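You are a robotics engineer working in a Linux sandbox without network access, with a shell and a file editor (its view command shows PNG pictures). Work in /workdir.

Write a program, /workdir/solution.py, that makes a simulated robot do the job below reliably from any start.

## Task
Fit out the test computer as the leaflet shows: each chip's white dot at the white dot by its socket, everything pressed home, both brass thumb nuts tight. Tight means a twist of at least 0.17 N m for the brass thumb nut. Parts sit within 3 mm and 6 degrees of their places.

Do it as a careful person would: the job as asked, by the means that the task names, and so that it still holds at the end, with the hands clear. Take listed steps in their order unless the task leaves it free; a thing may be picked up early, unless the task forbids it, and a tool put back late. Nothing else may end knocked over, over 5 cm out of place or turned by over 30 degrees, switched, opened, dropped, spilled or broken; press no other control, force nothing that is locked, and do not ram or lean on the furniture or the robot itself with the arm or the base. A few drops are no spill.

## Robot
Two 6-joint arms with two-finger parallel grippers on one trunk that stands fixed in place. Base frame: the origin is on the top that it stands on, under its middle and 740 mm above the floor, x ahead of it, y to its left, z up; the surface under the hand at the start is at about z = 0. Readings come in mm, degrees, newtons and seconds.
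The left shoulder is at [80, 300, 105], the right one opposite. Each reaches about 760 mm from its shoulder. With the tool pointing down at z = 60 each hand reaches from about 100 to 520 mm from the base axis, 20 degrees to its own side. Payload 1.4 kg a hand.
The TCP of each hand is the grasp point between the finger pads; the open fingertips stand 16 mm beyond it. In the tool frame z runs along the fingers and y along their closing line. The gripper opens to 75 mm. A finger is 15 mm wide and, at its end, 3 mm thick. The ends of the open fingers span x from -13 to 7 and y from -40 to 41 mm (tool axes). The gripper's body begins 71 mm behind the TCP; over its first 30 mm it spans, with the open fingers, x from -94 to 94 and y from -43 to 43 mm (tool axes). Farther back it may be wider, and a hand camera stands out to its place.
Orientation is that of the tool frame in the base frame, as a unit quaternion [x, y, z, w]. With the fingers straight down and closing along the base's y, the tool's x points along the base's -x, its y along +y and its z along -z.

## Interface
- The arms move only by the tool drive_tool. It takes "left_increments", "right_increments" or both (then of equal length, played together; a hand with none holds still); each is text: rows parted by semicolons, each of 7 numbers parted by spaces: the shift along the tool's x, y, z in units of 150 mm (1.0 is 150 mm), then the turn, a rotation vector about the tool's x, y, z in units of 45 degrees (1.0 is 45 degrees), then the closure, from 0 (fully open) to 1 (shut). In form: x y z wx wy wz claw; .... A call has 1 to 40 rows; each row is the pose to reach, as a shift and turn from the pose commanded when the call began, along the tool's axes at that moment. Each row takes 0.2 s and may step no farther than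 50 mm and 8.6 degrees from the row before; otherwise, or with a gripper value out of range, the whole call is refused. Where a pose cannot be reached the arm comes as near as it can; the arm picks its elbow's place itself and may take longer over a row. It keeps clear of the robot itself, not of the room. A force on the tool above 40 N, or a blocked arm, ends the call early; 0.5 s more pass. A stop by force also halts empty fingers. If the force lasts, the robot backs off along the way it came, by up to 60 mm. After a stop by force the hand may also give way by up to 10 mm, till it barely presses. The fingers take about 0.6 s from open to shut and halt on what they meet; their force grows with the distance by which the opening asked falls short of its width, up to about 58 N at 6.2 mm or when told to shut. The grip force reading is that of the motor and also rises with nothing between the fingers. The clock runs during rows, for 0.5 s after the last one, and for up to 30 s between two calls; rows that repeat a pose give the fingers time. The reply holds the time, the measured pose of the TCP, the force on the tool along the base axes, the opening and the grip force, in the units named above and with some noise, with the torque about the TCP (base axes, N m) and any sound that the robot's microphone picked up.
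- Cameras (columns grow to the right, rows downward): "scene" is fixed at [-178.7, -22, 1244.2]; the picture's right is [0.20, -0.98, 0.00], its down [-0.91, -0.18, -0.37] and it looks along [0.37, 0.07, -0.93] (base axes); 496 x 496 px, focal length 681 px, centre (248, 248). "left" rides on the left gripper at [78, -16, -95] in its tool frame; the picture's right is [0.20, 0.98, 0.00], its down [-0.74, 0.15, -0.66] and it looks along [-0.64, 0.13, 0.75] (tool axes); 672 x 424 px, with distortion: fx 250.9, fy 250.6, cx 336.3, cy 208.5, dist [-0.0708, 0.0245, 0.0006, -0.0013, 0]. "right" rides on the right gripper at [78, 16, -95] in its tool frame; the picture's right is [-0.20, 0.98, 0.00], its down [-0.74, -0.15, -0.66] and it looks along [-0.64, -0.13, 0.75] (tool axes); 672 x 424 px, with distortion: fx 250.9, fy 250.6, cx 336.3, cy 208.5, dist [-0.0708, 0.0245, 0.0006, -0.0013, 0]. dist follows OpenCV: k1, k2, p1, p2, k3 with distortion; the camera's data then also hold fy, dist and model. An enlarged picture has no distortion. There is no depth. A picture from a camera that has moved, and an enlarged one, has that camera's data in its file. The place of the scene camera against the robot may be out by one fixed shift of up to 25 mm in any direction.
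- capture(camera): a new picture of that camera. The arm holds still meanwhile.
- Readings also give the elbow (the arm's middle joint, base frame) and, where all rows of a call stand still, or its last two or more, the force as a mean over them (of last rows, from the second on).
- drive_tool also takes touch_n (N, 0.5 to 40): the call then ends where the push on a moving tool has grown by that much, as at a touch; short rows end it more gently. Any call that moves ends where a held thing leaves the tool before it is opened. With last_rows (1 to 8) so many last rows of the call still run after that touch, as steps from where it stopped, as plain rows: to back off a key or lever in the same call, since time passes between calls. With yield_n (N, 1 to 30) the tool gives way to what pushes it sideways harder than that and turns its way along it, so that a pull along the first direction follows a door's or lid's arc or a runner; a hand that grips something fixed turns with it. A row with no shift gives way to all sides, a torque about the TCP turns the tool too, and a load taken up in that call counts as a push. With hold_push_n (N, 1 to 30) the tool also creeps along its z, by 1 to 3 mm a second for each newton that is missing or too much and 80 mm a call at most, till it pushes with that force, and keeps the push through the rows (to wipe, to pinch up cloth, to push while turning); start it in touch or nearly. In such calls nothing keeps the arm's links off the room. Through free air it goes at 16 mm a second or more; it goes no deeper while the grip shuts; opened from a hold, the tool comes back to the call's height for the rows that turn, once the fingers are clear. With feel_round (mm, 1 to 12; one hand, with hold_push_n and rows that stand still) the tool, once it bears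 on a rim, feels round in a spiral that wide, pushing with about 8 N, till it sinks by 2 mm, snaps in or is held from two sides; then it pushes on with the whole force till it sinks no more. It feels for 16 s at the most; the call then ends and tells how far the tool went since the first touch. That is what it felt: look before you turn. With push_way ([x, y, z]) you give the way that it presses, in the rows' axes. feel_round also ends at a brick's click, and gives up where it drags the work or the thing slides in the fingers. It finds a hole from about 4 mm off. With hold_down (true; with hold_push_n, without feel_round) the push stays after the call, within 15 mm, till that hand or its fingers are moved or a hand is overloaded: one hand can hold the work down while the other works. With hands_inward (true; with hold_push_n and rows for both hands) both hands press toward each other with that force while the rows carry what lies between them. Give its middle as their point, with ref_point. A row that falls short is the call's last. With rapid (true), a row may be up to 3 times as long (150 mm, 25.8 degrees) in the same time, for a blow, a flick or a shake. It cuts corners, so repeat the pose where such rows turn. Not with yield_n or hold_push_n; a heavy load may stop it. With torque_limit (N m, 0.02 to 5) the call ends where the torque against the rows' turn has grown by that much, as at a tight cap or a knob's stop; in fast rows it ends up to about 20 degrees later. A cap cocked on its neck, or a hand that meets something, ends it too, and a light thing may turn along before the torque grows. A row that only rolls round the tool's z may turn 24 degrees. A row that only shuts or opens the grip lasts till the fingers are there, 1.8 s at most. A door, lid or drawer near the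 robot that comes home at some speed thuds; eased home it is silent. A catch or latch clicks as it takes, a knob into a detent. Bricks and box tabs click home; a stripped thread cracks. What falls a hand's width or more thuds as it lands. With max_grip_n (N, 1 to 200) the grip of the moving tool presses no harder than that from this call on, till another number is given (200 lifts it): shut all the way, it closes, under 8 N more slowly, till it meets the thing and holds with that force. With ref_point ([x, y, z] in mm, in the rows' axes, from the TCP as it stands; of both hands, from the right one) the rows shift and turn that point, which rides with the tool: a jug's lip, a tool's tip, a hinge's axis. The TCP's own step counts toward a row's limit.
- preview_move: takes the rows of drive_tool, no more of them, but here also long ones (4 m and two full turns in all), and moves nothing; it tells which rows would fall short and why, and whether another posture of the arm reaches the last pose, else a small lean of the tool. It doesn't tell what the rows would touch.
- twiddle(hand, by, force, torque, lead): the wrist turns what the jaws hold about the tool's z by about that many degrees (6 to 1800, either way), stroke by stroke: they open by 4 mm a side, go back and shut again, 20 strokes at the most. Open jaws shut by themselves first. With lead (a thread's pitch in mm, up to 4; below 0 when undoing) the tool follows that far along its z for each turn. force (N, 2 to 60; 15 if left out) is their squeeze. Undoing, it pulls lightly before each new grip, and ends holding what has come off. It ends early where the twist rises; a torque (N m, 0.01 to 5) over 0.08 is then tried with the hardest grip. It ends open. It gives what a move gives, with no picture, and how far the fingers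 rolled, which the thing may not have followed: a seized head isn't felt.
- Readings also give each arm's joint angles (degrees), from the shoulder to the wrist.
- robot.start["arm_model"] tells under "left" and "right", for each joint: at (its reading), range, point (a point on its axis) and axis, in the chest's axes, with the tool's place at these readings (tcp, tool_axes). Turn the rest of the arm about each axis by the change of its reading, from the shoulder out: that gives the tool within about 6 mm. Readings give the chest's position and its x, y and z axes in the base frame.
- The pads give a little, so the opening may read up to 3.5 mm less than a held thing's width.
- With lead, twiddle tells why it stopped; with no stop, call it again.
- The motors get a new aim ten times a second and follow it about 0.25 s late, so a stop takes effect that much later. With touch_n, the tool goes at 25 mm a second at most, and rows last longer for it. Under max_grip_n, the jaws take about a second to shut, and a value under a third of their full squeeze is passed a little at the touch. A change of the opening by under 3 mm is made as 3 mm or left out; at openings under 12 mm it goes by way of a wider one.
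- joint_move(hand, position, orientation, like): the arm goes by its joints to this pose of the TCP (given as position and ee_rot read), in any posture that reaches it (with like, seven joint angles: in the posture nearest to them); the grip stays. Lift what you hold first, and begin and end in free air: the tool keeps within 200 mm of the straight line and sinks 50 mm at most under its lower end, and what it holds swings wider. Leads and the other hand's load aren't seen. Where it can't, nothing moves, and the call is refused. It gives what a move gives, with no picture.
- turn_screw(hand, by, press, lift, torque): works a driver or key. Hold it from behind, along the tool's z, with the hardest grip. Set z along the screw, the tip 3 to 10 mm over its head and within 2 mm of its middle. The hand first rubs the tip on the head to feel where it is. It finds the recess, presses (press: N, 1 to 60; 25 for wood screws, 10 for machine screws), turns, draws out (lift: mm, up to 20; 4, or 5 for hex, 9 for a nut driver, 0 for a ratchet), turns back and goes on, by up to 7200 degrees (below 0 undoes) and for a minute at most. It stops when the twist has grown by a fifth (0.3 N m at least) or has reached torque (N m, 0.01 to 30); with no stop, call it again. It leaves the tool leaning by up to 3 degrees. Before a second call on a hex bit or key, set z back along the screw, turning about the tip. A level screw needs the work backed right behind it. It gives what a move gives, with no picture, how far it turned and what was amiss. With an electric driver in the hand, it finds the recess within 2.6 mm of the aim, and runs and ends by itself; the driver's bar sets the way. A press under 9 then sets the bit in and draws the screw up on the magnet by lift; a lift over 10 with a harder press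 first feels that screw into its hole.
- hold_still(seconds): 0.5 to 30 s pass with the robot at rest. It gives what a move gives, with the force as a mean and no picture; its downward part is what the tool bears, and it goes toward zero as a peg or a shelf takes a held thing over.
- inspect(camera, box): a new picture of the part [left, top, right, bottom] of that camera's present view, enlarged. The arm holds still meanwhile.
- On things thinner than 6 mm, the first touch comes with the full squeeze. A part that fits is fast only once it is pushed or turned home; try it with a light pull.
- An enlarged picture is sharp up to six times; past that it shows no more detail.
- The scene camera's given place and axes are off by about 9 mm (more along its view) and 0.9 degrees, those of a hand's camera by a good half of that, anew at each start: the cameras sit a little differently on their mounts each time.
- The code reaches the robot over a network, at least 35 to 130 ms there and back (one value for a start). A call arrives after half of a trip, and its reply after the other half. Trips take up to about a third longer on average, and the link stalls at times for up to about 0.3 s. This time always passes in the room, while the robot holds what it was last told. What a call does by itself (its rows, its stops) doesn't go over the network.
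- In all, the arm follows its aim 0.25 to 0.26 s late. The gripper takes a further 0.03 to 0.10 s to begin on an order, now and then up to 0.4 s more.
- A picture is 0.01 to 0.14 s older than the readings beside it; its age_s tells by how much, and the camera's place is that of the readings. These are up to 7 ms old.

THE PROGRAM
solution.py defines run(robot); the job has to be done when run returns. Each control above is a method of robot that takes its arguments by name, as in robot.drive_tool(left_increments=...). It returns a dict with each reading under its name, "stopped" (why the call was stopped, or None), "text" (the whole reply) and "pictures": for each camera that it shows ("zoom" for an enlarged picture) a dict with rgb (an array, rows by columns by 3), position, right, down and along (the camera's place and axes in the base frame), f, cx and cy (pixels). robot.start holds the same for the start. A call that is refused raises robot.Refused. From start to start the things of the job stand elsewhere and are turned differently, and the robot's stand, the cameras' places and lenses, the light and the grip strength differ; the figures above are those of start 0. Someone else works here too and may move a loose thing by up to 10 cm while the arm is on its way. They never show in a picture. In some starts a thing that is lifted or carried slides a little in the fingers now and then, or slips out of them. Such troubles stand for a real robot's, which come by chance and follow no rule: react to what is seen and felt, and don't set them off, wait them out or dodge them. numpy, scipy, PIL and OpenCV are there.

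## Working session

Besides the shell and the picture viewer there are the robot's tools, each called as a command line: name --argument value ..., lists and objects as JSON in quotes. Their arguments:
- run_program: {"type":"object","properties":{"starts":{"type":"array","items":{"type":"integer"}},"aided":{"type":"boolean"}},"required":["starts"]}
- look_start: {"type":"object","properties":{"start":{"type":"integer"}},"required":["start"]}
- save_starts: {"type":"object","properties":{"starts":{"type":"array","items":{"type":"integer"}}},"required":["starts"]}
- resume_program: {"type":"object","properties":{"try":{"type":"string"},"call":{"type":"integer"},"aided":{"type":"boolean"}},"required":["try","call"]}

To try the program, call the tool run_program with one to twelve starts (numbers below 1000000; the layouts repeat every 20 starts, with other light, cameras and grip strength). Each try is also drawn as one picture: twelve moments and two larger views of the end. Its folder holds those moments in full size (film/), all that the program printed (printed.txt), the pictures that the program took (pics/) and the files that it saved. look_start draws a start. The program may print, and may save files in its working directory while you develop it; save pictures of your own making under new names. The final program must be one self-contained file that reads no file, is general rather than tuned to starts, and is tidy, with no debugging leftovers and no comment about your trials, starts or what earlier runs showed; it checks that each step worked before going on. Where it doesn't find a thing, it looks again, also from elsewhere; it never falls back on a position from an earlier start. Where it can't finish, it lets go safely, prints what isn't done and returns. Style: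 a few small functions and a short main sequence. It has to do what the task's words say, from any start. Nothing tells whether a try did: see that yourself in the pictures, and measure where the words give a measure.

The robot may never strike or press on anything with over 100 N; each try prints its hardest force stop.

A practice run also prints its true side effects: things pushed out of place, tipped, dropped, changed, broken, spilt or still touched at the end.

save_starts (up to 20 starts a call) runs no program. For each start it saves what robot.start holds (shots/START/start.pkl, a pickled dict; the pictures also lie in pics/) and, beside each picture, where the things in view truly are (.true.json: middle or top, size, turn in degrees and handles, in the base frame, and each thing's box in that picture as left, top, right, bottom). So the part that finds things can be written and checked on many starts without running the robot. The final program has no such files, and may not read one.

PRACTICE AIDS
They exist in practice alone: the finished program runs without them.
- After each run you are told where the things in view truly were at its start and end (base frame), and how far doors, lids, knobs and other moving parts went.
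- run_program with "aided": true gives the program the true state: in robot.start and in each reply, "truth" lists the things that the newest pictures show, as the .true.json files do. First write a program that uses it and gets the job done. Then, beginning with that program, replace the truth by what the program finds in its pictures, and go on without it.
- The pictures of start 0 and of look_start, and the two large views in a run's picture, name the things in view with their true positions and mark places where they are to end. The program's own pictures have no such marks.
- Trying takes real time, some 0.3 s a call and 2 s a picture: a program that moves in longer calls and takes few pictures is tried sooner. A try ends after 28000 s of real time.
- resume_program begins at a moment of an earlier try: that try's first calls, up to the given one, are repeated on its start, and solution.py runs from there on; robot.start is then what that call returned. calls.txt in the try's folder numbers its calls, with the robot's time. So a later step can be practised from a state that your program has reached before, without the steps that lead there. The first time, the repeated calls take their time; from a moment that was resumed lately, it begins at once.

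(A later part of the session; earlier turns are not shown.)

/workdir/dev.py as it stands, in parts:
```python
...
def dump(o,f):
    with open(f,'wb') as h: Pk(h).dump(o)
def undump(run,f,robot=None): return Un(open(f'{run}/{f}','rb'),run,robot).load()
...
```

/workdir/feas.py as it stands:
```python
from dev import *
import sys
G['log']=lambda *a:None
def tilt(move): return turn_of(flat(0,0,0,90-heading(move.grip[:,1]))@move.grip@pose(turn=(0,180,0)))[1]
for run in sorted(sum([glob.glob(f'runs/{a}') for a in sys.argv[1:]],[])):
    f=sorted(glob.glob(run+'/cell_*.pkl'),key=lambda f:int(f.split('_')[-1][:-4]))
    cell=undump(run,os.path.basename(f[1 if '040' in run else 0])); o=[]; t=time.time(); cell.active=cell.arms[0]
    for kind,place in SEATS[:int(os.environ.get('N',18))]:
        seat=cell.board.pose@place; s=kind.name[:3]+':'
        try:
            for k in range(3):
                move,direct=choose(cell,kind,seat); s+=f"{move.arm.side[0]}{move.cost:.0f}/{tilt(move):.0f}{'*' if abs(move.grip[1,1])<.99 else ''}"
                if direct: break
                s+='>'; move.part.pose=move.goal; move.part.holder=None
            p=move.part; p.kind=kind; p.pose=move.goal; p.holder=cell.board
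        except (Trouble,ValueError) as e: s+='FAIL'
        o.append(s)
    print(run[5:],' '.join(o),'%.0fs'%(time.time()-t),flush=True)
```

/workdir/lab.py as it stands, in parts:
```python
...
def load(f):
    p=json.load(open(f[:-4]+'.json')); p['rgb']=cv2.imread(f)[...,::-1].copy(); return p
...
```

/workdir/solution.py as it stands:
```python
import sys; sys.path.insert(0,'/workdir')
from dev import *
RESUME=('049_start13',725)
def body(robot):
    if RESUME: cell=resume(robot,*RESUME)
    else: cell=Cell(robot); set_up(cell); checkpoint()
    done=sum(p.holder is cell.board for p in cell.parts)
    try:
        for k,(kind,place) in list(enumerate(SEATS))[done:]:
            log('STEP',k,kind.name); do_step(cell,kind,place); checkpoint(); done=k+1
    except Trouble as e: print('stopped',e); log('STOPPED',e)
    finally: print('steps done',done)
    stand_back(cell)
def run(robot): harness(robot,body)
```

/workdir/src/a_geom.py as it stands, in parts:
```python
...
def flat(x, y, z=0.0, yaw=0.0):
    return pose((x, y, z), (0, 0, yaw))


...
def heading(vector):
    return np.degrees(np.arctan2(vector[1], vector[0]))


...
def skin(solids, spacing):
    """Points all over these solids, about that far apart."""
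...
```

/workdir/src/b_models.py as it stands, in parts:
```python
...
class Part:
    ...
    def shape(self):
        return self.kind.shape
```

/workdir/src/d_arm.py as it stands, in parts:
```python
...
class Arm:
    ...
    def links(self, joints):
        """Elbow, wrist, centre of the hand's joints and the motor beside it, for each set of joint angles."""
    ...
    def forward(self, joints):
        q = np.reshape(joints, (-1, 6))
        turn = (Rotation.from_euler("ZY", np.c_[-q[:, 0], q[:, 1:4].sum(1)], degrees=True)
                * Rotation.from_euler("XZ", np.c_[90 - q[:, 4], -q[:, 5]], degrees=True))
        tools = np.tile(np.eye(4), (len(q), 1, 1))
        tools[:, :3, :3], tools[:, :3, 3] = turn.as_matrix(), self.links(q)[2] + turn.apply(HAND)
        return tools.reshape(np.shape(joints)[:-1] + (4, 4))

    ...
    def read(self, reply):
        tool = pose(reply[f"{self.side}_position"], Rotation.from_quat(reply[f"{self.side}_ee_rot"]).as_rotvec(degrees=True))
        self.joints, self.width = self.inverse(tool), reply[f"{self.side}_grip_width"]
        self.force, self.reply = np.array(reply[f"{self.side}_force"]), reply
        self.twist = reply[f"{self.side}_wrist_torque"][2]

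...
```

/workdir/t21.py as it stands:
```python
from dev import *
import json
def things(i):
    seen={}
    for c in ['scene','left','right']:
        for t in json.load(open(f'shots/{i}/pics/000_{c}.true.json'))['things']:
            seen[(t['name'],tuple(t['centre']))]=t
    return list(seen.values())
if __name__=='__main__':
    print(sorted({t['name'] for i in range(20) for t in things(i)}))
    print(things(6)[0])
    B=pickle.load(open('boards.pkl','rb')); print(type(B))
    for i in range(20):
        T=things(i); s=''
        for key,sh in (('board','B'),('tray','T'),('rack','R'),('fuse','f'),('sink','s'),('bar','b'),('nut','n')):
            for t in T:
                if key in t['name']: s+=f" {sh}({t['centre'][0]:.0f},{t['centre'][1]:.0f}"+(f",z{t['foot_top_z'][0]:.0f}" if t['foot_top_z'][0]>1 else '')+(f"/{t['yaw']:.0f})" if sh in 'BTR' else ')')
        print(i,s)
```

```bash
cd /workdir; ls -d runs/040_* runs/041_*; sed -i "s/cell.active=cell.arms\[0\]/cell.active=cell.arms[0]; cell.setbacks=0; cell.chance=np.random.default_rng(0)/" feas.py; (N=18 timeout 550 python feas.py '040_*' > f1.txt 2>&1 &) ; N=18 timeout 550 python feas.py '041_*' > f2.txt 2>&1; cat f1.txt f2.txt | sed 's/mem:[lr][0-9/-]* /m /g'
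```

```text
runs/040_start0
runs/040_start1
runs/040_start10
runs/040_start12
runs/040_start14
runs/040_start16
runs/040_start7
runs/040_start8
runs/041_start10
runs/041_start11
runs/041_start13
runs/041_start15
runs/041_start16
runs/041_start17
runs/041_start19
runs/041_start2
runs/041_start3
runs/041_start4
runs/041_start5
runs/041_start9
040_start0 pro:l4/-30 vid:l1/-0 ROM:l1/-0 ROM:l3/-10 clo:r5/-10 fus:l10/-38 fus:FAIL hea:l1/-0 m m m m red:r4/-30 yel:r4/-30 blu:r3/-20 cla:l3/-10 thu:l4/-30 thu:r4/-30 8s
040_start1 pro:l1/-0 vid:l1/-0 ROM:l1/-0 ROM:l1/-0 clo:l1/-0 fus:FAIL fus:l3/-38 hea:l7/-30*>l1/-0 m m m m red:l1/-0 yel:l1/-0 blu:l1/-0 cla:l2/-0 thu:l2/-10 thu:l2/-0 53s
040_start10 pro:l1/-0 vid:l1/-0 ROM:l2/-10 ROM:l2/-10 clo:l1/-0 fus:FAIL fus:l3/-46 hea:l10/20 m m m m red:l2/-0 yel:l2/-0 blu:l2/-0 cla:l2/-10 thu:l3/-10 thu:l2/-0 22s
040_start12 pro:l4/-30 vid:l1/-0 ROM:l1/-0 ROM:l2/-10 clo:l1/-0 fus:l11/-10*>r5/-46 fus:l4/-30 hea:l5/-30>l1/-0 m m m m red:r5/-38 yel:r4/-30 blu:r4/-30 cla:l3/-10 thu:l5/-46 thu:r5/-38 18s
040_start14 pro:l1/-0 vid:l1/-0 ROM:l2/-0 ROM:l2/-0 clo:l7/-0 fus:FAIL fus:l4/-30 hea:l3/-10 m m m m red:l1/-0 yel:l2/-0 blu:l1/-0 cla:l5/-0 thu:l2/-10 thu:l2/-0 59s
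040_start16 pro:l4/-30 vid:l1/-0 ROM:l1/-0 ROM:l2/-10 clo:l1/-0 fus:l9/20>r5/-46 fus:FAIL hea:l3/-20 m m m m red:l5/-38 yel:r4/-30 blu:r4/-30 cla:l4/-20 thu:l4/-30 thu:r4/-30 12s
040_start7 pro:l4/-30 vid:l1/-0 ROM:l1/-0 ROM:l2/-10 clo:l8/20 fus:r4/-38 fus:l10/30>r4/-30 hea:l1/-0 m m m m red:r4/-30 yel:r4/-30 blu:r3/-20 cla:r5/-30 thu:l5/-38 thu:r4/-30 8s
040_start8 pro:l1/-0 vid:l1/-0 ROM:l1/-0 ROM:l5/10 clo:l7/-0 fus:FAIL fus:l10/-38>l5/-0 hea:l1/-0 m m m m red:l3/-10 yel:l4/-20 blu:l3/-10 cla:l2/-10 thu:l3/-10 thu:l3/-10 48s
041_start10 pro:l1/-0 vid:l1/-0 ROM:l2/-0 ROM:l2/-10 clo:l1/-0 fus:FAIL fus:l3/-46 hea:l10/20 m m m m red:l2/-0 yel:l2/-0 blu:l2/-0 cla:l2/-10 thu:l3/-10 thu:l2/-0 28s
041_start11 pro:l1/-0 vid:l1/-0 ROM:l1/-0 ROM:l3/10 clo:l2/10 fus:FAIL fus:l5/-10 hea:l3/-10 m m m m red:l2/-10 yel:l4/-30 blu:l3/-20 cla:l3/-20 thu:l2/-0 thu:l2/-0 33s
041_start13 pro:l4/-30 vid:l1/-0 ROM:l1/-0 ROM:l2/-10 clo:l1/-0 fus:r4/-46 fus:l3/-46 hea:l1/-0 m m m m red:r4/-30 yel:r4/-30 blu:r3/-20 cla:l3/-10 thu:l4/-30 thu:r4/-30 8s
041_start15 pro:l1/-0 vid:l1/-0 ROM:l3/-20 ROM:l4/-20 clo:l1/-0 fus:FAIL fus:l3/-38 hea:FAIL m m m m red:l1/-0 yel:l1/-0 blu:l1/-0 cla:l2/-0 thu:l2/-10 thu:l2/-0 65s
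041_start16 pro:l4/-30 vid:l1/-0 ROM:l1/-0 ROM:l2/-10 clo:l1/-0 fus:r11/-30>r7/-20 fus:l10/30>r4/-30 hea:l3/-20 m m m m red:r4/-30 yel:FAIL blu:r4/-20 cla:l4/-30 thu:l4/-30 thu:r4/-30 12s
041_start17 pro:l1/-0 vid:l1/-0 ROM:l1/-0 ROM:l9/10 clo:l1/-0 fus:FAIL fus:l3/-38 hea:l1/-0 m m m m red:l2/-10 yel:l3/-10 blu:l2/-10 cla:l2/-0 thu:l2/-10 thu:l4/-30 73s
041_start19 pro:l2/10 vid:l1/-0 ROM:l1/-0 ROM:l3/-0 clo:l2/-0 fus:FAIL fus:FAIL hea:l1/-0 m m m m red:l1/-0 yel:l2/-0 blu:l2/-0 cla:l2/-0 thu:l2/-0 thu:l2/-0 93s
041_start2 pro:l1/-0 vid:l1/-0 ROM:l1/-0 ROM:l1/-0 clo:l1/-0 fus:FAIL fus:l4/-30 hea:l1/-0 m m m m red:l3/-10 yel:l3/-20 blu:l3/-10 cla:l2/-10 thu:l3/-10 thu:l3/-0 41s
041_start3 pro:l1/-0 vid:l1/-0 ROM:l2/-10 ROM:l1/-0 clo:l1/-0 fus:FAIL fus:l5/-10 hea:l1/-0 m m m m red:l1/-0 yel:l1/-0 blu:l1/-0 cla:l3/-20 thu:l2/-10 thu:l2/-0 33s
041_start4 pro:l4/-30 vid:l1/-0 ROM:l1/-0 ROM:l2/-10 clo:l1/-0 fus:l17/30>r6/10 fus:l6/-10>l4/-30 hea:l6/-10*>l1/-0 m m m m red:r4/-30 yel:r4/-30 blu:r3/-20 cla:l4/-38 thu:l5/-38 thu:r4/-30 14s
041_start5 pro:l4/-30 vid:l1/-0 ROM:l2/-0 ROM:l2/-10 clo:l1/-0 fus:r7/10 fus:l9/-30>r3/-46 hea:l2/-10 m m m m red:r4/-30 yel:r4/-30 blu:r3/-20 cla:l3/-20 thu:l4/-30 thu:r4/-30 8s
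041_start9 pro:l4/-30 vid:l1/-0 ROM:l1/-0 ROM:l2/-10 clo:l1/-0 fus:FAIL fus:FAIL hea:l1/-0 m m m m red:r4/-30 yel:r4/-30 blu:r3/-20 cla:l3/-20 thu:l4/-30 thu:r4/-30 8s
```

```bash
cd /workdir; ls -d runs/04[23]*; cat runs/043_*/solution.py | head -40; head -c 1500 runs/043_*/log.txt; python - <<'E'
from dev import *
from t21 import things
for s in range(20):
    T=things(s); T=T if isinstance(T,list) else list(T.values())
    o=[]
    for t in T:
        c=np.array(t['centre'])
        for f in ((60,300),(60,-300),(0,0)):
            r=norm(c[:2]-f)
            if r<175 : o.append('%s(%d,%d,%d) r%d b%d yaw%d'%(t['name'][-9:],*c,r,heading(c[:2]-f),t['yaw']))
    print(s,'; '.join(o))
E
```

```text
runs/042_start19
runs/043_start13
import sys; sys.path.insert(0,'/workdir')
from dev import *
RESUME=('041_start13',106)
def body(robot):
    if RESUME: cell=resume(robot,*RESUME)
    else: cell=Cell(robot); set_up(cell); checkpoint()
    done=sum(p.holder is cell.board for p in cell.parts)
    try:
        for k,(kind,place) in list(enumerate(SEATS))[done:]:
            log('STEP',k,kind.name); do_step(cell,kind,place); checkpoint(); done=k+1
        cell.park(cell.active)
    finally: print('steps done',done)
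def run(robot): harness(robot,body)
 106      0 STEP 0 processor
 106      0 MOVE processor left True 2.6655438148659787 [244.28 204.12  11.51   0.03   0.03 -87.17] tilt 10.0 [-1.4   0.   20.43]
 109    215    fit#0 sight TRAY 0.92 n=171 [-2.7  0.6 -1.3 -0.6  0.2 -0.5] 0.1s
 109    215    fit#1 see_part processor 0.98 n=57 [ 0.6 -1.6 -0.  -0.   0.  -0. ] 0.0s
 111    218    fit#2 sight TRAY 0.92 n=505 [-0.  -0.7 -0.5  0.4  0.2  0.3] 0.1s
 111    218    fit#3 see_part processor 0.98 n=94 [-0.2  1.2 -0.1 -0.3 -0.   0.3] 0.0s
 114    222    fit#4 sight TRAY 0.90 n=489 [-0.3 -0.5  0.3  0.2  0.1 -0.1] 0.1s
 114    222    fit#5 see_part processor 0.98 n=90 [ 0.   0.  -0.1 -0.3 -0.   0.2] 0.0s
 115    224 gripped [-0.01 -0.   -0.19  0.   -0.22 -0.  ] 15.2
 118    229    fit#6 sight BOARD 0.67 n=715 [-2.9 -0.1 -1.7 -0.3  0.2 -0.4] 1.9s
 118    229    fit#7 see_held processor 0.89 n=133 [-0.4 -0.1 -0.5 -0.4  0.1  0.4] 0.0s
 118    229    fit#8 see_held processor 0.90 n=133 [-0.5  0.2 -1.1  0.   0.1  0.3] 0.2s
 118    229 miss [ -1.54   0.57 -12.58   0.28   0.18  -0.67] in hand [-0.4  -0.11 -0.52 -0.42  0.1   0.38]
 122    237    fit#9 sight BOARD 0.73 n=676 [0.6 0.7 0.6 0.  0.  0.3] 1.9s
 122    237    fit#10 see_held processor 0.94 n=116 [-0.9 -0.1 -0.3 -0.4 -0.3 -0.9] 0.0s
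 122    237    fit#11 see_held processor 0.95 n=116 [-0.9 -0.3  0.  -0.9 -0.5 -0.9] 0.5s
 122    237 miss [ 0.77  0.47  1.18 -0.19  0.3   1.51] in hand [-0.91 -0.08 -0.34 -0.37 -0.31 -0.89]
 124    242    fit#12 sight BOARD 0.71 n=632 [ 0.1 -0.  -0.0  rom chip(232,308,16) r172 b2 yaw112; lade fuse(135,266,3) r82 b-24 yaw-176; ry module(184,-258,20) r130 b18 yaw-79; ry module(211,-252,20) r158 b17 yaw-79
1 
2 heat sink(81,447,6) r148 b81 yaw29; ry module(158,-41,20) r163 b-14 yaw-96
3 lade fuse(165,352,3) r117 b26 yaw-64
4 lade fuse(155,254,3) r105 b-25 yaw-51; ry module(189,-211,20) r156 b34 yaw-85
5 lade fuse(86,84,3) r120 b44 yaw151
6 ssor chip(203,226,16) r161 b-27 yaw-93;  rom chip(207,300,16) r147 b0 yaw87; lade fuse(147,27,3) r149 b10 yaw143; ry module(146,-208,20) r125 b46 yaw-89; ry module(174,-208,20) r146 b38 yaw-89; ry module(202,-208,20) r169 b32 yaw-89
7 lade fuse(180,313,3) r120 b6 yaw-113; lade fuse(92,89,3) r128 b44 yaw68
8 
9 
10 heat sink(132,379,6) r106 b47 yaw172
11 clamp bar(83,100,4) r129 b50 yaw127; ssor chip(172,376,16) r135 b34 yaw-83; lade fuse(-23,412,3) r139 b126 yaw-52; lade fuse(126,233,3) r94 b-45 yaw89
12 ry module(228,-255,20) r173 b14 yaw-83
13 lade fuse(164,208,3) r138 b-41 yaw-29; ry module(159,-190,20) r147 b48 yaw-86; ry module(187,-188,20) r169 b41 yaw-86
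14 ry module(121,72,20) r140 b30 yaw-111; ry module(147,62,20) r159 b22 yaw-111
15 heat sink(137,336,6) r85 b25 yaw92; ry module(108,87,20) r138 b38 yaw-95; ry module(136,85,20) r160 b32 yaw-95
16  rom chip(228,278,16) r169 b-7 yaw94; ry module(166,-205,20) r142 b41 yaw-85; ry module(194,-202,20) r166 b36 yaw-85
17 ssor chip(197,369,16) r153 b26 yaw-93
18 heat sink(153,441,6) r168 b56 yaw42
19 ssor chip(73,457,16) r157 b85 yaw-88; lock chip(118,457,18) r167 b69 yaw-88; ry module(124,62,20) r138 b26 yaw-100; ry module(152,57,20) r162 b20 yaw-100
```

```bash
cd /workdir; cat runs/042_start19/solution.py; head -c 1800 runs/042_start19/log.txt; python - <<'E'
from dev import *
from t21 import things
for s in range(20):
    T=things(s); T=T if isinstance(T,list) else list(T.values())
    print(s,[(t['name'][-4:],[int(x) for x in t['centre']],int(t['yaw'])) for t in T if 'fuse' in t['name'] or 'board' in t['name'] or 'comput' in t['name']])
E
```

```text
import sys; sys.path.insert(0,'/workdir')
from dev import *
def body(robot):
    arm=Arm(robot,'left'); q0=np.array([0,10,100,65,90,0.]); arm.drive(arm.sweep([q0])); rng=np.random.default_rng(1); D=[]
    while len(D)<450:
        bearing=rng.uniform(-130,50) if rng.random()<.3 else rng.uniform(-50,40); yaw=rng.uniform(-115,115); tilt=rng.choice([0,0,-10,10,20,-20,30,30,-30,38,45]); z=rng.choice([16,16,20,35,40,60,80])
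        d=np.exp(1j*np.radians(bearing)); rs=np.arange(232,60,-5.)
        T=np.array([flat((arm.foot+r*d).real,(arm.foot+r*d).imag,z,bearing+yaw)@pose(turn=(0,180+tilt,0)) for r in rs]); Q=arm.inverse(T); ok=arm.slack(Q)>1
        if ok.sum()<8: continue
        i=np.flatnonzero(ok); i=i[i-i[0]==np.arange(len(i))]; T,Q=T[i],Q[i]
        S=inv(arm.told)@np.concatenate([arm.forward(np.linspace(q0,Q[0],5)[1:-1]),T])
        op=rng.choice([0.55,0.55,0.9])
        o=robot.r.preview_move(left_increments=';'.join(' '.join('%.5f'%v for v in np.r_[s[:3,3]/150,turn_of(s)/45,op]) for s in S)); D.append((Q,op,(bearing,yaw,tilt,z),rs[i],o['text']))
        if len(D)%50==0: pickle.dump(D,open('D.pkl','wb'))
def run(robot): harness(robot,body)
0 [('fuse', [135, 266, 3], -176), ('fuse', [367, 178, 3], -164)]
1 [('fuse', [290, 693, 3], 10), ('fuse', [359, 486, 6], 92)]
2 [('fuse', [146, 128, 3], 146), ('fuse', [358, 357, 3], 45)]
3 [('fuse', [165, 352, 3], -64), ('fuse', [437, 571, 3], -161)]
4 [('fuse', [467, 247, 3], 121), ('fuse', [155, 254, 3], -51)]
5 [('fuse', [489, 213, 3], 84), ('fuse', [86, 84, 3], 151)]
6 [('fuse', [147, 27, 3], 143), ('fuse', [151, 112, 3], 65)]
7 [('fuse', [180, 313, 3], -113), ('fuse', [92, 89, 3], 68)]
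8 [('fuse', [328, 574, 3], -137), ('fuse', [273, 568, 3], 95)]
9 [('fuse', [363, 181, 3], -69)]
10 [('fuse', [134, 691, 3], -45), ('fuse', [227, 492, 4], -166)]
11 [('fuse', [-23, 412, 3], -52), ('fuse', [126, 233, 3], 89)]
12 [('fuse', [395, 259, 9], 137), ('fuse', [296, 362, 3], 15)]
13 [('fuse', [256, 391, 3], -31), ('fuse', [164, 208, 3], -29)]
14 [('fuse', [479, 481, 3], 45), ('fuse', [352, 514, 9], -11)]
15 [('fuse', [474, 453, 3], 146), ('fuse', [415, 595, 9], 28)]
16 [('fuse', [482, -5, 11], 159), ('fuse', [447, 106, 3], 5)]
17 [('fuse', [418, 357, 3], -165), ('fuse', [337, 498, 3], -59)]
18 [('fuse', [461, 554, 3], -167), ('fuse', [382, 699, 3], -23)]
19 [('fuse', [372, 481, 3], -97), ('fuse', [110, 624, 3], -1)]head: cannot open 'runs/042_start19/log.txt' for reading: No such file or directory
```

```bash
cd /workdir; cat > t34.py <<'E'
from dev import *
import re
D=pickle.load(open('runs/042_start19/D.pkl','rb'))
print(D[0][4][:900]); 
R=[]
for Q,op,par,rs,text in D:
    m=[(int(a),b) for a,b in re.findall(r'row (\d+): ([^;]*)',text)]
    m=[(a-4,b) for a,b in m if a>3]
    R.append((m[0] if m else None))
print(Counter(r and r[1] for r in R))
pickle.dump(R,open('v/R.pkl','wb'))
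for tilt in (-30,-20,-10,0,10,20,30,38,45):
    L=sorted((int(par[1]),int(par[3]),int(rs[r[0]]) if r else -int(rs[-1])) for (Q,op,par,rs,text),r in zip(D,R) if par[2]==tilt and par[3]<=40 and -50<par[0])
    print(tilt,' '.join('%d:%d'%(a,c) for a,b,c in L))
E
python t34.py
```

```text
left hand would fall short: row 29, 30, 31, 32, 33, 34, 35, 36, 37, 38 (row 29: the arm would meet the robot's body; short by 5.0 mm and 0.0 degrees; no clear posture reaches the last pose from here)
Counter({"the arm would meet the robot's body": 431, None: 19})
-30 -84:127 -83:127 -77:122 -77:132 -66:122 -54:122 -53:142 -50:132 -44:172 -41:147 -28:167 -25:182 8:187 13:187 24:132 33:147 39:122 53:122 66:127 70:132 81:127
-20 -110:-147 -108:132 -105:132 -84:127 -68:127 -66:127 -62:132 -57:122 -57:122 -50:117 -23:187 -2:197 0:192 1:192 4:187 7:182 15:157 41:117 42:117 48:117 51:122 86:127 88:127 103:127 110:-177 110:-157
-10 -102:147 -87:122 -85:122 -79:122 -78:127 -66:122 -64:127 -62:122 -58:117 -53:112 -45:127 -35:142 -10:182 -10:177 9:162 9:162 42:107 55:122 61:122 82:127 100:127
0 -109:132 -108:132 -101:147 -95:122 -91:132 -91:127 -90:127 -84:122 -84:122 -81:117 -81:117 -79:127 -78:122 -74:117 -67:122 -60:112 -57:132 -56:122 -54:107 -50:107 -38:132 -37:137 -37:132 -36:137 -33:142 -25:152 -24:157 -12:162 -10:157 -9:162 -2:157 0:162 2:147 4:152 19:122 24:92 28:82 31:97 32:97 36:82 41:102 43:92 58:112 58:112 66:117 69:117 69:122 78:127 81:127 83:127 90:127 102:127 112:137
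10 -87:117 -86:117 -84:117 -84:117 -84:122 -77:122 -55:107 -51:102 -37:132 -30:137 -27:137 -26:137 -20:132 -10:137 -2:142 22:87 23:97 26:87 35:67 42:72 63:122 96:122 102:132 103:127 103:132 114:137
20 -107:122 -102:117 -97:117 -97:117 -94:152 -91:132 -64:102 -61:97 -59:97 -57:97 -45:122 -32:117 -9:127 -8:122 -3:112 0:117 1:117 3:117 3:107 8:102 22:92 23:72 24:82 29:82 32:87 49:72 51:67 66:102 69:102 71:102 112:137
30 -114:167 -110:167 -104:152 -100:122 -93:147 -91:147 -85:112 -80:97 -77:107 -56:102 -55:102 -52:102 -38:102 -22:102 -21:97 -20:102 -16:97 -11:102 -1:87 9:87 26:92 37:62 53:62 54:67 55:62 65:87 66:82 77:92 83:102 88:127 89:112 99:122 100:122 101:122 105:122 114:147
38 -107:112 -101:117 -92:112 -76:142 -70:92 -62:92 -32:87 -30:92 -29:107 -19:87 -11:87 0:82 0:77 0:92 17:72 20:67 23:67 25:62 35:82 36:-62 108:132 113:132
45 -114:137 -102:137 -90:127 -73:92 -73:142 -50:87 -37:87 -15:77 -13:82 17:97 21:107 31:82 36:77 40:-62 42:72 54:62 58:82 79:92 92:92 95:112 96:117 104:162
```

```bash
cd /workdir; cat > t35.py <<'E'
from dev import *
D=pickle.load(open('runs/042_start19/D.pkl','rb')); R=pickle.load(open('v/R.pkl','rb'))
arm=undump('runs/041_start19',os.path.basename(sorted(glob.glob('runs/041_start19/cell_*.pkl'))[0])).arms[0]
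S=[((Q[r[0]]+Q[r[0]-1])/2,op,par,rs[r[0]]) for (Q,op,par,rs,text),r in zip(D,R) if r and r[0]>0]
Q=np.array([s[0] for s in S]); op=(1-np.array([s[1] for s in S]))*75; par=np.array([s[2] for s in S]); rad=np.array([s[3] for s in S])
T=arm.forward(Q); elbow=arm.links(Q)[0]
W=np.array([inv(flat(60,300,0,-q[0])) for q in Q]); T=W@T; elbow=np.einsum('nij,nj->ni',W[:,:3,:3],elbow)+W[:,:3,3]
def seg(P,a,b):
    s=np.clip(((P-a)*(b-a)).sum(-1)/(((b-a)**2).sum(-1)+1e-9),0,1); return norm(P-a-s[...,None]*(b-a),axis=-1)
def place(pts): return np.einsum('nij,nkj->nki',T[:,:3,:3],np.broadcast_to(pts,(len(T),)+pts.shape[-2:]))+T[:,None,:3,3]
def model(x,parts=False):
    r1,h1,l1,r2,h2=x[:5]; sp=x[5:].reshape(-1,4); P=place(sp[:,:3])
    d=np.stack([seg(P,np.array([0,0,l1]),np.array([0,0,h1]))-r1,seg(P,np.array([20,0,105.]),elbow[:,None])-r2],-1)-sp[None,:,3:]
    return d.reshape(len(T),-1) if parts else d.min((1,2))
best=None; rng=np.random.default_rng(0)
sp0=np.array([(85,-16,-110,25),(0,0,-90,45),(-60,0,-90,45),(0,0,-40,25),(-44,0,-150,35),(0,0,0,15)],float)
for k in range(25):
    x0=np.r_[50,90,0,35,0,(sp0+rng.normal(size=sp0.shape)*(12,12,12,5)*(k>0)).ravel()]
    r=least_squares(lambda x:np.r_[model(x),(x-x0)*.03],x0,loss='soft_l1',f_scale=2,max_nfev=60)
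    if best is None or r.cost<best.cost: best=r
x=best.x; e=model(x); print(x[:5]); print(x[5:].reshape(-1,4)); print(np.percentile(e,[0,2,10,50,90,98,100])); print(np.bincount(model(x,True).argmin(1),minlength=12).reshape(-1,2).T)
for i in np.argsort(-abs(e))[:16]: print(par[i],rad[i],op[i],e[i].round(1))
E
python t35.py
```

```text
[ 54.61 126.79  29.08  49.51  -0.  ]
[[  83.49  -20.1  -136.11   15.15]
 [ -10.68   47.77  -64.27   18.19]
 [ -78.8     3.83 -103.48   37.13]
 [ -11.1   -30.46  -60.28   31.41]
 [ -63.25   -1.18 -278.96  141.73]
 [  53.03   55.37   19.86  -37.9 ]]
[-15.4   -9.83  -4.71  -0.21   8.77  26.43  33.61]
[[  7   7   0   2   0  25]
 [144  96   0  96  33   0]]
[-44.11 -76.77  38.    16.  ] 142.0 33.75 33.6
[ 39.93 104.34  45.    20.  ] 162.0 7.499999999999998 32.3
[-46.93 -73.37  45.    20.  ] 142.0 33.75 30.2
[-79.03  74.63  10.    60.  ] 147.0 7.499999999999998 28.1
[ -25.34 -113.37   38.     60.  ] 172.0 33.75 27.5
[38.84 21.87 45.   40.  ] 107.0 33.75 26.9
[-45.43 -94.76  20.    35.  ] 152.0 33.75 26.8
[-46.61 -91.44  30.    40.  ] 147.0 33.75 26.6
[-82.78  57.58   0.    16.  ] 147.0 33.75 26.6
[39.13 26.14 30.   60.  ] 107.0 33.75 25.7
[-65.7  -65.64   0.    16.  ] 157.0 33.75 25.0
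[-46.13 -93.82  30.    40.  ] 147.0 33.75 24.9
[-87.15 106.99  20.    40.  ] 162.0 33.75 23.1
[-57.42 -51.71  45.    35.  ] 132.0 33.75 22.9
[-78.68 104.53  30.    40.  ] 157.0 7.499999999999998 22.8
[-64.98  80.28  30.    20.  ] 127.0 33.75 21.6
```

```bash
cd /workdir; cat >> t35.py <<'E'
E
python - <<'E'
s=open('/workdir/t35.py').read()
s=s[:s.index('def model')]+'''
Tf=arm.forward(Q)
def hand(k,T=T):
    P=np.concatenate([np.broadcast_to(FINGER_SKIN[s][::4]  ,(len(T),)+FINGER_SKIN[s][::4].shape)+np.outer(op*s/2,(0,1,0))[:,None] for s in (-1,1)],1) if k==0 else skin([(PALM+WRIST)[k-1]],10)
    return np.einsum('nij,nkj->nki',T[:,:3,:3],np.broadcast_to(P,(len(T),)+P.shape[-2:]))+T[:,None,:3,3]
H=[hand(k) for k in range(5)]
obst={'base':(np.array([0,0,0.]),np.array([0,0,105.])),'upper':(np.array([20,0,105.]),elbow[:,None])}
for i in np.argsort(par[:,1]):
    if par[i,2] in (0,20,30) and par[i,3]<=40 and i%2==0:
        d=[[seg(h[i:i+1],a,b if b.ndim==1 else b[i:i+1])[0] for h in H] for a,b in obst.values()]
        k=int(np.argmin([x.min() for x in d[0]]))
        print(par[i].astype(int),int(rad[i]),'q',Q[i].astype(int),'base',[int(x.min()) for x in d[0]],H[k][i,d[0][k].argmin()].astype(int),'up',[int(x.min()) for x in d[1]])
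'''
open('/workdir/t36.py','w').write(s)
E
python t36.py | sed 's/  */ /g' | head -70
```

```text
[ -26 -110 30 20] 167 q [ 67 -7 148 50 117 -65] base [117, 112, 132, 137, 154] [105 40 71] up [110, 94, 113, 118, 133]
[ -31 -108 0 35] 132 q [ 50 -31 147 63 90 -89] base [99, 81, 101, 117, 154] [ 81 -5 109] up [80, 61, 83, 100, 142]
[ 20 -102 20 16] 117 q [ 23 -19 152 57 106 -56] base [89, 70, 100, 97, 111] [58 39 98] up [84, 53, 80, 79, 99]
[ 41 -97 20 16] 117 q [ 0 -17 151 57 106 -53] base [77, 72, 105, 99, 107] [57 44 81] up [73, 56, 85, 82, 95]
[ 2 -95 0 16] 122 q [ 17 -30 151 58 90 -75] base [83, 77, 99, 105, 128] [ 75 19 101] up [70, 58, 79, 86, 118]
[-27 -91 0 35] 127 q [ 46 -29 146 62 90 -72] base [88, 83, 111, 116, 129] [ 80 21 106] up [71, 64, 92, 98, 119]
[-46 -91 30 40] 147 q [ 86 -3 140 63 113 -47] base [110, 105, 144, 139, 134] [ 93 48 102] up [94, 88, 125, 114, 110]
[-32 -91 0 20] 132 q [ 50 -26 149 57 90 -72] base [93, 88, 113, 116, 130] [84 25 96] up [81, 69, 93, 97, 119]
[-13 -81 0 16] 117 q [ 32 -28 150 57 90 -62] base [91, 72, 105, 99, 105] [67 27 82] up [81, 54, 85, 82, 97]
[ -2 -78 0 16] 122 q [ 19 -26 149 56 90 -60] base [96, 77, 111, 103, 106] [72 25 82] up [85, 59, 92, 86, 96]
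[ 23 -64 20 35] 102 q [ 8 -11 142 65 100 -31] base [78, 74, 124, 96, 79] [ 73 9 100] up [63, 54, 105, 68, 60]
[-11 -61 20 16] 97 q [ 41 -8 145 60 100 -29] base [85, 72, 122, 80, 65] [ 40 45 129] up [77, 57, 102, 58, 50]
[ 35 -59 20 40] 97 q [ -6 -11 141 67 99 -28] base [75, 74, 125, 95, 76] [ 74 3 105] up [61, 54, 106, 60, 52]
[ 5 -57 20 35] 97 q [ 22 -10 141 65 99 -27] base [76, 75, 126, 90, 72] [ 41 40 148] up [64, 56, 107, 57, 50]
[ 3 -55 30 20] 102 q [ 26 4 138 64 102 -22] base [95, 92, 144, 93, 76] [ 48 40 147] up [90, 75, 125, 54, 47]
[ 39 -54 0 16] 107 q [-24 -26 149 56 90 -39] base [86, 67, 110, 72, 62] [ 31 53 110] up [75, 51, 90, 59, 54]
[ -7 -52 30 20] 102 q [ 36 4 138 64 101 -21] base [88, 94, 147, 92, 75] [ 42 40 152] up [85, 78, 127, 52, 44]
[-11 -50 0 40] 107 q [ 25 -28 145 62 90 -36] base [87, 69, 117, 80, 64] [ 30 48 134] up [68, 49, 98, 63, 53]
[-48 -45 20 40] 122 q [ 68 -3 134 66 98 -24] base [114, 108, 159, 105, 87] [ 47 44 163] up [100, 88, 139, 63, 54]
[ 2 -38 30 35] 102 q [ 18 4 134 69 98 -15] base [102, 106, 157, 102, 83] [ 49 23 167] up [91, 87, 136, 46, 33]
[ -9 -36 0 16] 137 q [ 18 -16 143 52 90 -28] base [121, 107, 148, 67, 56] [ 34 44 110] up [107, 89, 128, 55, 46]
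[ 45 -33 0 40] 142 q [-37 -16 138 58 90 -25] base [122, 114, 158, 78, 61] [ 39 37 134] up [103, 95, 139, 57, 46]
[ 5 -32 20 35] 117 q [ 9 -1 134 66 96 -16] base [109, 114, 162, 94, 74] [ 46 23 158] up [97, 94, 142, 49, 36]
[-30 -25 0 40] 152 q [ 36 -13 136 57 90 -19] base [136, 130, 172, 78, 60] [ 48 23 134] up [117, 110, 152, 54, 41]
[ 12 -24 0 16] 157 q [ -7 -10 139 50 90 -19] base [142, 135, 173, 70, 57] [ 53 21 110] up [127, 116, 153, 51, 40]
[ 2 -16 30 35] 97 q [ 5 6 132 70 93 -6] base [99, 119, 163, 101, 82] [ 53 -7 167] up [94, 100, 140, 40, 27]
[ 30 -12 0 20] 162 q [-27 -9 137 51 90 -9] base [154, 149, 180, 72, 59] [ 59 -2 114] up [138, 129, 160, 50, 40]
[36 -2 0 35] 157 q [-36 -11 135 55 90 -2] base [153, 148, 177, 76, 62] [ 57 1 129] up [134, 128, 157, 51, 41]
[-34 -1 30 40] 87 q [ 35 4 133 71 90 0] base [92, 112, 155, 101, 82] [ 48 -2 172] up [89, 92, 132, 37, 23]
[-15 0 20 20] 117 q [ 15 2 134 63 89 0] base [117, 131, 169, 86, 67] [ 55 -5 143] up [116, 113, 148, 46, 34]
[-13 2 0 35] 147 q [ 12 -13 137 56 90 2] base [143, 138, 167, 68, 53] [ 47 2 129] up [127, 118, 148, 43, 32]
[39 3 20 16] 117 q [-41 3 134 61 89 1] base [117, 131, 168, 84, 65] [ 55 3 139] up [119, 114, 148, 45, 33]
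[20 4 0 20] 152 q [-21 -11 139 51 90 3] base [147, 143, 170, 65, 52] [ 52 0 114] up [135, 123, 150, 43, 33]
[11 8 20 35] 102 q [-15 -2 135 66 88 4] base [101, 115, 155, 85, 66] [ 39 3 158] up [96, 95, 134, 35, 22]
[-1 23 20 40] 72 q [-12 -11 141 69 86 9] base [68, 80, 124, 74, 56] [ 19 1 157] up [61, 60, 104, 16, 2]
[-32 28 0 40] 82 q [ 22 -32 147 65 90 18] base [67, 63, 104, 50, 31] [ 1 -12 134] up [50, 44, 86, 21, 11]
[-44 32 0 16] 97 q [ 34 -26 150 56 90 22] base [79, 73, 112, 38, 25] [ 7 -23 110] up [67, 54, 92, 27, 18]
[-49 36 0 16] 82 q [ 37 -31 152 59 90 24] base [62, 56, 96, 36, 23] [ 7 -21 110] up [52, 38, 76, 25, 21]
[24 41 0 16] 102 q [-36 -26 149 56 90 29] base [78, 71, 113, 52, 41] [ 21 -35 110] up [65, 51, 93, 41, 33]
[-45 43 0 20] 92 q [ 31 -29 150 59 90 29] base [73, 60, 103, 50, 37] [ 17 -32 114] up [59, 41, 84, 38, 32]
[ 5 49 20 16] 72 q [-33 -11 147 62 82 19] base [55, 61, 111, 56, 39] [ 18 -23 130] up [55, 47, 91, 30, 23]
[-28 51 20 16] 67 q [ -2 -12 148 62 82 19] base [58, 56, 105, 54, 36] [ 18 -20 128] up [54, 42, 85, 28, 21]
[-21 54 30 20] 67 q [-14 -1 145 64 80 16] base [60, 64, 117, 68, 49] [ 29 -20 139] up [60, 50, 97, 28, 22]
[-45 55 30 16] 62 q [ 8 -1 146 63 80 16] base [55, 60, 113, 61, 43] [ 24 -17 135] up [58, 49, 93, 24, 18]
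[-82 57 0 16] 147 q [ 70 -16 143 52 90 45] base [113, 105, 150, 106, 98] [ 72 -66 110] up [97, 85, 130, 92, 84]
[-72 57 30 16] 107 q [ 42 5 139 62 76 24] base [89, 94, 149, 95, 79] [ 44 -49 148] up [85, 78, 129, 60, 53]
[15 65 30 35] 87 q [-53 -3 142 68 76 24] base [77, 69, 125, 91, 74] [69 -4 97] up [64, 50, 105, 52, 45]
[10 66 0 16] 117 q [-26 -25 149 56 90 49] base [92, 73, 117, 90, 84] [ 72 -12 102] up [78, 53, 97, 75, 74]
[ 1 66 30 16] 82 q [-41 0 145 62 77 23] base [62, 65, 120, 75, 59] [ 35 -37 135] up [60, 52, 101, 46, 40]
[42 69 0 35] 122 q [-59 -26 145 61 90 53] base [96, 77, 123, 103, 95] [ 75 -16 101] up [78, 58, 103, 88, 85]
[-38 71 20 16] 102 q [ 4 -10 146 59 78 35] base [75, 70, 121, 86, 74] [ 68 -14 81] up [64, 54, 102, 68, 62]
[17 78 0 40] 127 q [-34 -27 144 62 90 61] base [101, 82, 122, 115, 112] [ 77 -26 106] up [82, 63, 103, 99, 102]
[26 83 0 20] 127 q [-44 -26 148 57 90 65] base [88, 82, 114, 110, 114] [ 76 -30 96] up [73, 64, 95, 92, 104]
[-21 83 30 20] 102 q [-24 -3 146 61 72 33] base [73, 67, 120, 93, 82] [ 63 -23 82] up [62, 53, 101, 71, 65]
[-26 90 0 40] 127 q [ 7 -29 145 63 90 71] base [101, 83, 114, 117, 126] [ 79 -24 106] up [83, 64, 95, 100, 116]
[-24 99 30 35] 122 q [-24 -10 147 63 67 46] base [95, 76, 113, 108, 110] [ 61 -46 97] up [81, 61, 93, 89, 92]
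[-39 100 30 20] 122 q [ -9 -7 149 58 67 46] base [81, 76, 112, 104, 105] [ 60 -46 82] up [73, 61, 94, 87, 90]
[ 8 102 0 16] 127 q [-27 -30 151 58 90 83] base [85, 80, 98, 107, 139] [ 79 -7 102] up [71, 60, 78, 88, 128]
[-78 104 30 40] 157 q [ 36 -8 144 59 63 58] base [127, 108, 133, 137, 146] [ 96 -49 104] up [111, 90, 113, 118, 126]
[-31 112 20 40] 137 q [ -9 -24 149 62 71 69] base [101, 83, 102, 112, 141] [ 77 -29 91] up [85, 64, 82, 95, 130]
[-49 112 0 35] 137 q [ 30 -31 147 63 90 94] base [88, 82, 103, 121, 161] [ 82 5 101] up [69, 62, 84, 103, 148]
```

```bash
cd /workdir; python - <<'E'
s=open('/workdir/t35.py').read()
s=s[:s.index('def model')]+'''
Tf=arm.forward(Q)
def placef(pts): return np.einsum('nij,kj->nki',Tf[:,:3,:3],pts)+Tf[:,None,:3,3]
def model(x,parts=False):
    r1,h1,r2,sx,sy,r3,tx,ty,tz,r4=x[:10]; sp=x[10:].reshape(-1,4); P=place(sp[:,:3]); F=placef(sp[:,:3])
    d=np.stack([seg(P,np.array([0,0,0]),np.array([0,0,h1]))-r1,seg(P,np.array([20,0,105.]),elbow[:,None])-r2,
      seg(P,np.array([sx,-sy,105]),np.array([sx,sy,105.]))-r3, seg(F,np.array([tx,-ty,tz]),np.array([tx,ty,tz]))-r4],-1)-sp[None,:,3:]
    return d.reshape(len(T),-1) if parts else d.min((1,2))
best=None; rng=np.random.default_rng(0)
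sp0=np.array([(85,-16,-115,28),(-15,30,-75,25),(-15,-30,-75,25),(-70,30,-75,25),(-70,-30,-75,25),(-44,0,-130,35),(0,0,-20,18)],float)
for k in range(30):
    x0=np.r_[50,70,28,20,20,40,20,250,100,60,sp0.ravel()]
    x1=x0+np.r_[rng.normal(size=10)*(5,15,3,3,8,5,20,30,30,15),(rng.normal(size=sp0.shape)*(8,8,8,4)).ravel()]*(k>0)
    r=least_squares(lambda x:np.r_[model(x),(x-x0)*.06],x1,loss='soft_l1',f_scale=2,max_nfev=50)
    if best is None or r.cost<best.cost: best=r
x=best.x; e=model(x); print(x[:10]); print(x[10:].reshape(-1,4)); print(np.percentile(e,[0,2,10,50,90,98,100])); print(np.bincount(model(x,True).argmin(1),minlength=28).reshape(-1,4).T)
for i in np.argsort(-abs(e))[:12]: print(par[i].astype(int),rad[i],int(op[i]),e[i].round(1),Tf[i,:3,3].astype(int))
'''
open('/workdir/t36.py','w').write(s)
E
time python t36.py
```

```text
[ 58.66  22.79  41.8   63.07  70.38  -9.53  86.09 250.    43.68   8.72]
[[  81.48  -19.69 -136.96   24.25]
 [  -1.22   55.22  -65.06   15.56]
 [   0.49  -49.03  -61.93   19.32]
 [ -31.08   26.12  -65.27   43.37]
 [ -71.8   -58.14  -52.14   17.99]
 [ -44.     -0.   -130.     35.  ]
 [  49.59   67.2    61.1   -26.63]]
[-24.56  -8.89  -3.86  -0.02   4.09   9.43  35.68]
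[[  0   0   0   4   1   0  29]
 [142  74  78  20   5   0   0]
 [  7   7   0   1   5   0   0]
 [  0   0   7   6  24   0   0]]
[ 39 104  45  20] 162.0 7 35.7 [186 405  19]
[-79  74  10  60] 147.0 7 28.0 [ 88 153  60]
[ 2 47 10 80] 92.0 7 -24.6 [154 304  80]
[-63  83   0  20] 147.0 33 20.7 [127 166  20]
[-64  80  30  20] 127.0 33 20.1 [114 182  20]
[-73 -56 -30  40] 157.0 7 19.1 [104 146  40]
[ -7 -25 -30  20] 182.0 33 -16.4 [242 275  20]
[37 63 10 16] 122.0 7 15.7 [158 375  16]
[-21 -28 -30  20] 167.0 7 -15.2 [217 236  20]
[24 88 30 16] 127.0 33 14.8 [177 353  16]
[  5   8 -30  20] 187.0 33 -12.6 [248 318  20]
[22 35 38 40] 82.0 7 -12.2 [138 332  40]
real	1m17.653s
user	2m28.862s
sys	0m0.103s
```

```bash
cd /workdir; python - <<'E'
s=open('/workdir/t35.py').read()
s=s[:s.index('def model')]+'''
Tf=arm.forward(Q); L=arm.links(Q)
def placef(pts): return np.einsum('nij,kj->nki',Tf[:,:3,:3],pts)+Tf[:,None,:3,3]
def model(x,parts=False):
    hx,hy,hz,r1,r2,r3,r4,sx=x[:8]; sp=x[8:].reshape(-1,4); P=place(sp[:,:3]); F=placef(sp[:,:3])
    d=np.stack([norm(np.maximum(abs(F-(58,300,0))-(hx,hy,hz),0),axis=-1)-r1,seg(P,np.array([20,0,105.]),elbow[:,None])-r2,
      norm(P-(sx,0,105),axis=-1)-r3],-1)-sp[None,:,3:]
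    return d.reshape(len(T),-1) if parts else d.min((1,2))
best=None; rng=np.random.default_rng(0)
sp0=np.array([(85,-16,-125,28),(0,40,-68,20),(0,-40,-68,20),(-40,35,-68,20),(-40,-35,-68,20),(-80,35,-68,20),(-80,-35,-68,20),(0,0,-10,20),(-20,0,-35,25),(85,-16,-100,20)],float)
for k in range(14):
    x0=np.r_[30,90,55,10,35,40,0,20,sp0.ravel()]
    x1=x0+np.r_[rng.normal(size=8)*(5,10,15,3,3,5,0,3),(rng.normal(size=sp0.shape)*(6,6,6,3)).ravel()]*(k>0)
    r=least_squares(lambda x:np.r_[model(x),(x-x0)*.1],x1,loss='soft_l1',f_scale=2,max_nfev=40)
    if best is None or r.cost<best.cost: best=r
x=best.x; e=model(x); print(x[:8]); print(x[8:].reshape(-1,4)); print(np.percentile(e,[0,2,10,50,90,98,100])); print(np.bincount(model(x,True).argmin(1),minlength=30).reshape(-1,3).T)
for i in np.argsort(-abs(e))[:12]: print(par[i].astype(int),rad[i],int(op[i]),e[i].round(1),Tf[i,:3,3].astype(int),Q[i].astype(int))
'''
open('/workdir/t36.py','w').write(s)
E
time python t36.py
```

```text
[ 79.27 143.2   93.92 -20.    27.47  39.91   0.    26.46]
[[  80.5   -17.01 -109.43   19.86]
 [  -2.45   52.29  -64.98   13.32]
 [  -1.62  -43.83  -58.19   20.08]
 [ -33.52   45.39  -66.01   20.01]
 [ -40.63  -44.75  -60.42   20.02]
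 [ -78.68   36.65  -68.18   20.  ]
 [ -84.6   -12.67  -71.68   20.  ]
 [ -11.8    38.97   -2.48   19.99]
 [ -28.93   -0.55  -56.37   20.29]
 [  77.13  -19.72  -77.6    13.56]]
[-6.62 -3.97 -1.64 -0.01  2.22  4.88  8.78]
[[10  0 67 28 12  3  2 61  5  0]
 [ 1  0  0  0  0  0  0  0  0 22]
 [32 40 46 12  8  0  0  8  0 53]]
[ 36 -62  38  35] 92.0 33 8.8 [136 355  35] [  1   7 138  69 104 -19]
[-22  31   0  20] 97.0 33 6.9 [151 261  20] [ 13 -27 149  57  90  21]
[-60 -36 -20  80] 117.0 33 -6.6 [119 196  80] [ 55 -43 141  67  76 -40]
[ 35 -73  45  16] 92.0 33 6.4 [136 355  15] [ 10  16 140  65 108 -19]
[-27  13  10  60] 97.0 7 6.4 [148 254  60] [ 21 -17 136  70  88   7]
[  2 -38  30  35] 102.0 7 5.7 [164 303  35] [ 18   4 134  69  98 -15]
[  3 -55  30  20] 102.0 7 5.6 [164 306  20] [ 26   4 138  64 102 -22]
[  21 -103  -20   80] 117.0 33 5.5 [171 343  80] [ -28  -31  136   82   71 -111]
[ 35 -22  30  16] 102.0 7 -5.2 [144 361  16] [-23   9 134  65  95  -9]
[-36 -99 -20  80] 117.0 7 5.1 [155 228  80] [  29  -32  136   81   70 -107]
[-28 -28 -20  80] 152.0 33 -5.1 [195 225  80] [ 25 -35 138  59  79 -30]
[  0 -56  30  16] 102.0 7 4.9 [164 299  16] [ 30   4 139  62 102 -22]
real	0m38.617s
user	1m10.777s
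sys	0m0.158s
```

```bash
cd /workdir; python - <<'E'
s=open('/workdir/t35.py').read()
s=s[:s.index('def model')]+'''
Tf=arm.forward(Q)
def placef(pts): return np.einsum('nij,nkj->nki',Tf[:,:3,:3],np.broadcast_to(pts,(len(T),)+pts.shape[-2:]))+Tf[:,None,:3,3]
g=np.array(list(itertools.product(np.linspace(-1,1,4),repeat=3))); g=g[abs(g).max(1)==1]
def model(x,parts=False):
    hx,hy,hz,r2,r3,sx,sy=x[:7]; B=x[7:].reshape(-1,6); pts=(B[:,None,:3]+B[:,None,3:]*g).reshape(-1,3); P=place(pts); F=placef(pts)
    o=abs(F-(58,300,0))-(hx,hy,hz)
    d=np.stack([norm(np.maximum(o,0),axis=-1)+np.minimum(o.max(-1),0)-10,seg(P,np.array([20,0,105.]),elbow[:,None])-r2,
      seg(P,np.array([sx,-sy,105]),np.array([sx,sy,105.]))-r3],-1).reshape(len(T),len(B),-1,3).min(2)
    return d.reshape(len(T),-1) if parts else d.min((1,2))
best=None; rng=np.random.default_rng(0)
sp0=np.array([(82,-16,-105,14,22,20),(-42,0,-80,50,45,18),(-5,0,-20,8,20,30)],float)
for k in range(8):
    x0=np.r_[40,105,67,35,45,20,10,sp0.ravel()]
    x1=x0+np.r_[rng.normal(size=7)*(5,10,10,3,3,3,5),(rng.normal(size=sp0.shape)*4).ravel()]*(k>0)
    r=least_squares(lambda x:np.r_[model(x),(x-x0)*.1],x1,loss='soft_l1',f_scale=2,max_nfev=30)
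    if best is None or r.cost<best.cost: best=r
x=best.x; e=model(x); print(x[:7]); print(x[7:].reshape(-1,6)); print(np.percentile(e,[0,2,10,50,90,98,100])); print(np.bincount(model(x,True).argmin(1),minlength=9).reshape(-1,3).T)
for i in np.argsort(-abs(e))[:12]: print(par[i].astype(int),rad[i],int(op[i]),e[i].round(1),Tf[i,:3,3].astype(int),Q[i].astype(int))
'''
open('/workdir/t37.py','w').write(s)
E
time OMP_NUM_THREADS=1 python t37.py
```

```text
[36.37 95.83 58.26 36.27 51.77 23.93  0.01]
[[  71.23  -18.86 -103.04   14.3     4.11   20.57]
 [ -46.97    0.28  -59.19   46.94   53.81    9.6 ]
 [ -17.59    2.46  -19.22   16.21   41.1    11.66]]
[-21.42  -5.77  -3.6   -0.1    4.1    7.58  13.38]
[[ 10  42  41]
 [ 37   0   0]
 [ 95 167  18]]
[-73  50  45  16] 72.0 7 -21.4 [ 81 228  16] [ 39  18 138  67  78  11]
[ -11 -114   45   16] 137.0 33 -15.9 [196 273  15] [ 70   4 151  53 125 -44]
[-73 -56 -30  40] 157.0 7 13.4 [104 146  40] [ 58 -32 147  54  61 -69]
[-14  42  45  40] 72.0 7 12.8 [132 281  40] [-14  14 135  74  80   9]
[ 36 -62  38  35] 92.0 33 12.8 [136 355  35] [  1   7 138  69 104 -19]
[-14  58  45  40] 82.0 7 11.8 [141 278  40] [-23  13 136  73  75  14]
[ 27 -44 -30  16] 172.0 33 -11.7 [215 379  16] [-39 -31 152  40  65 -52]
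[  3 113  38  20] 132.0 33 -11.6 [194 308  19] [-61  -4 152  55  59  49]
[32 17 45 40] 97.0 7 10.2 [143 353  40] [-43  20 126  77  85   5]
[ 35 -73  45  16] 92.0 33 9.6 [136 355  15] [ 10  16 140  65 108 -19]
[-63  83   0  20] 147.0 33 8.2 [127 166  20] [ 47 -21 145  55  90  67]
[  3 -55  30  20] 102.0 7 7.7 [164 306  20] [ 26   4 138  64 102 -22]
real	3m5.182s
user	2m54.591s
sys	0m9.221s
```

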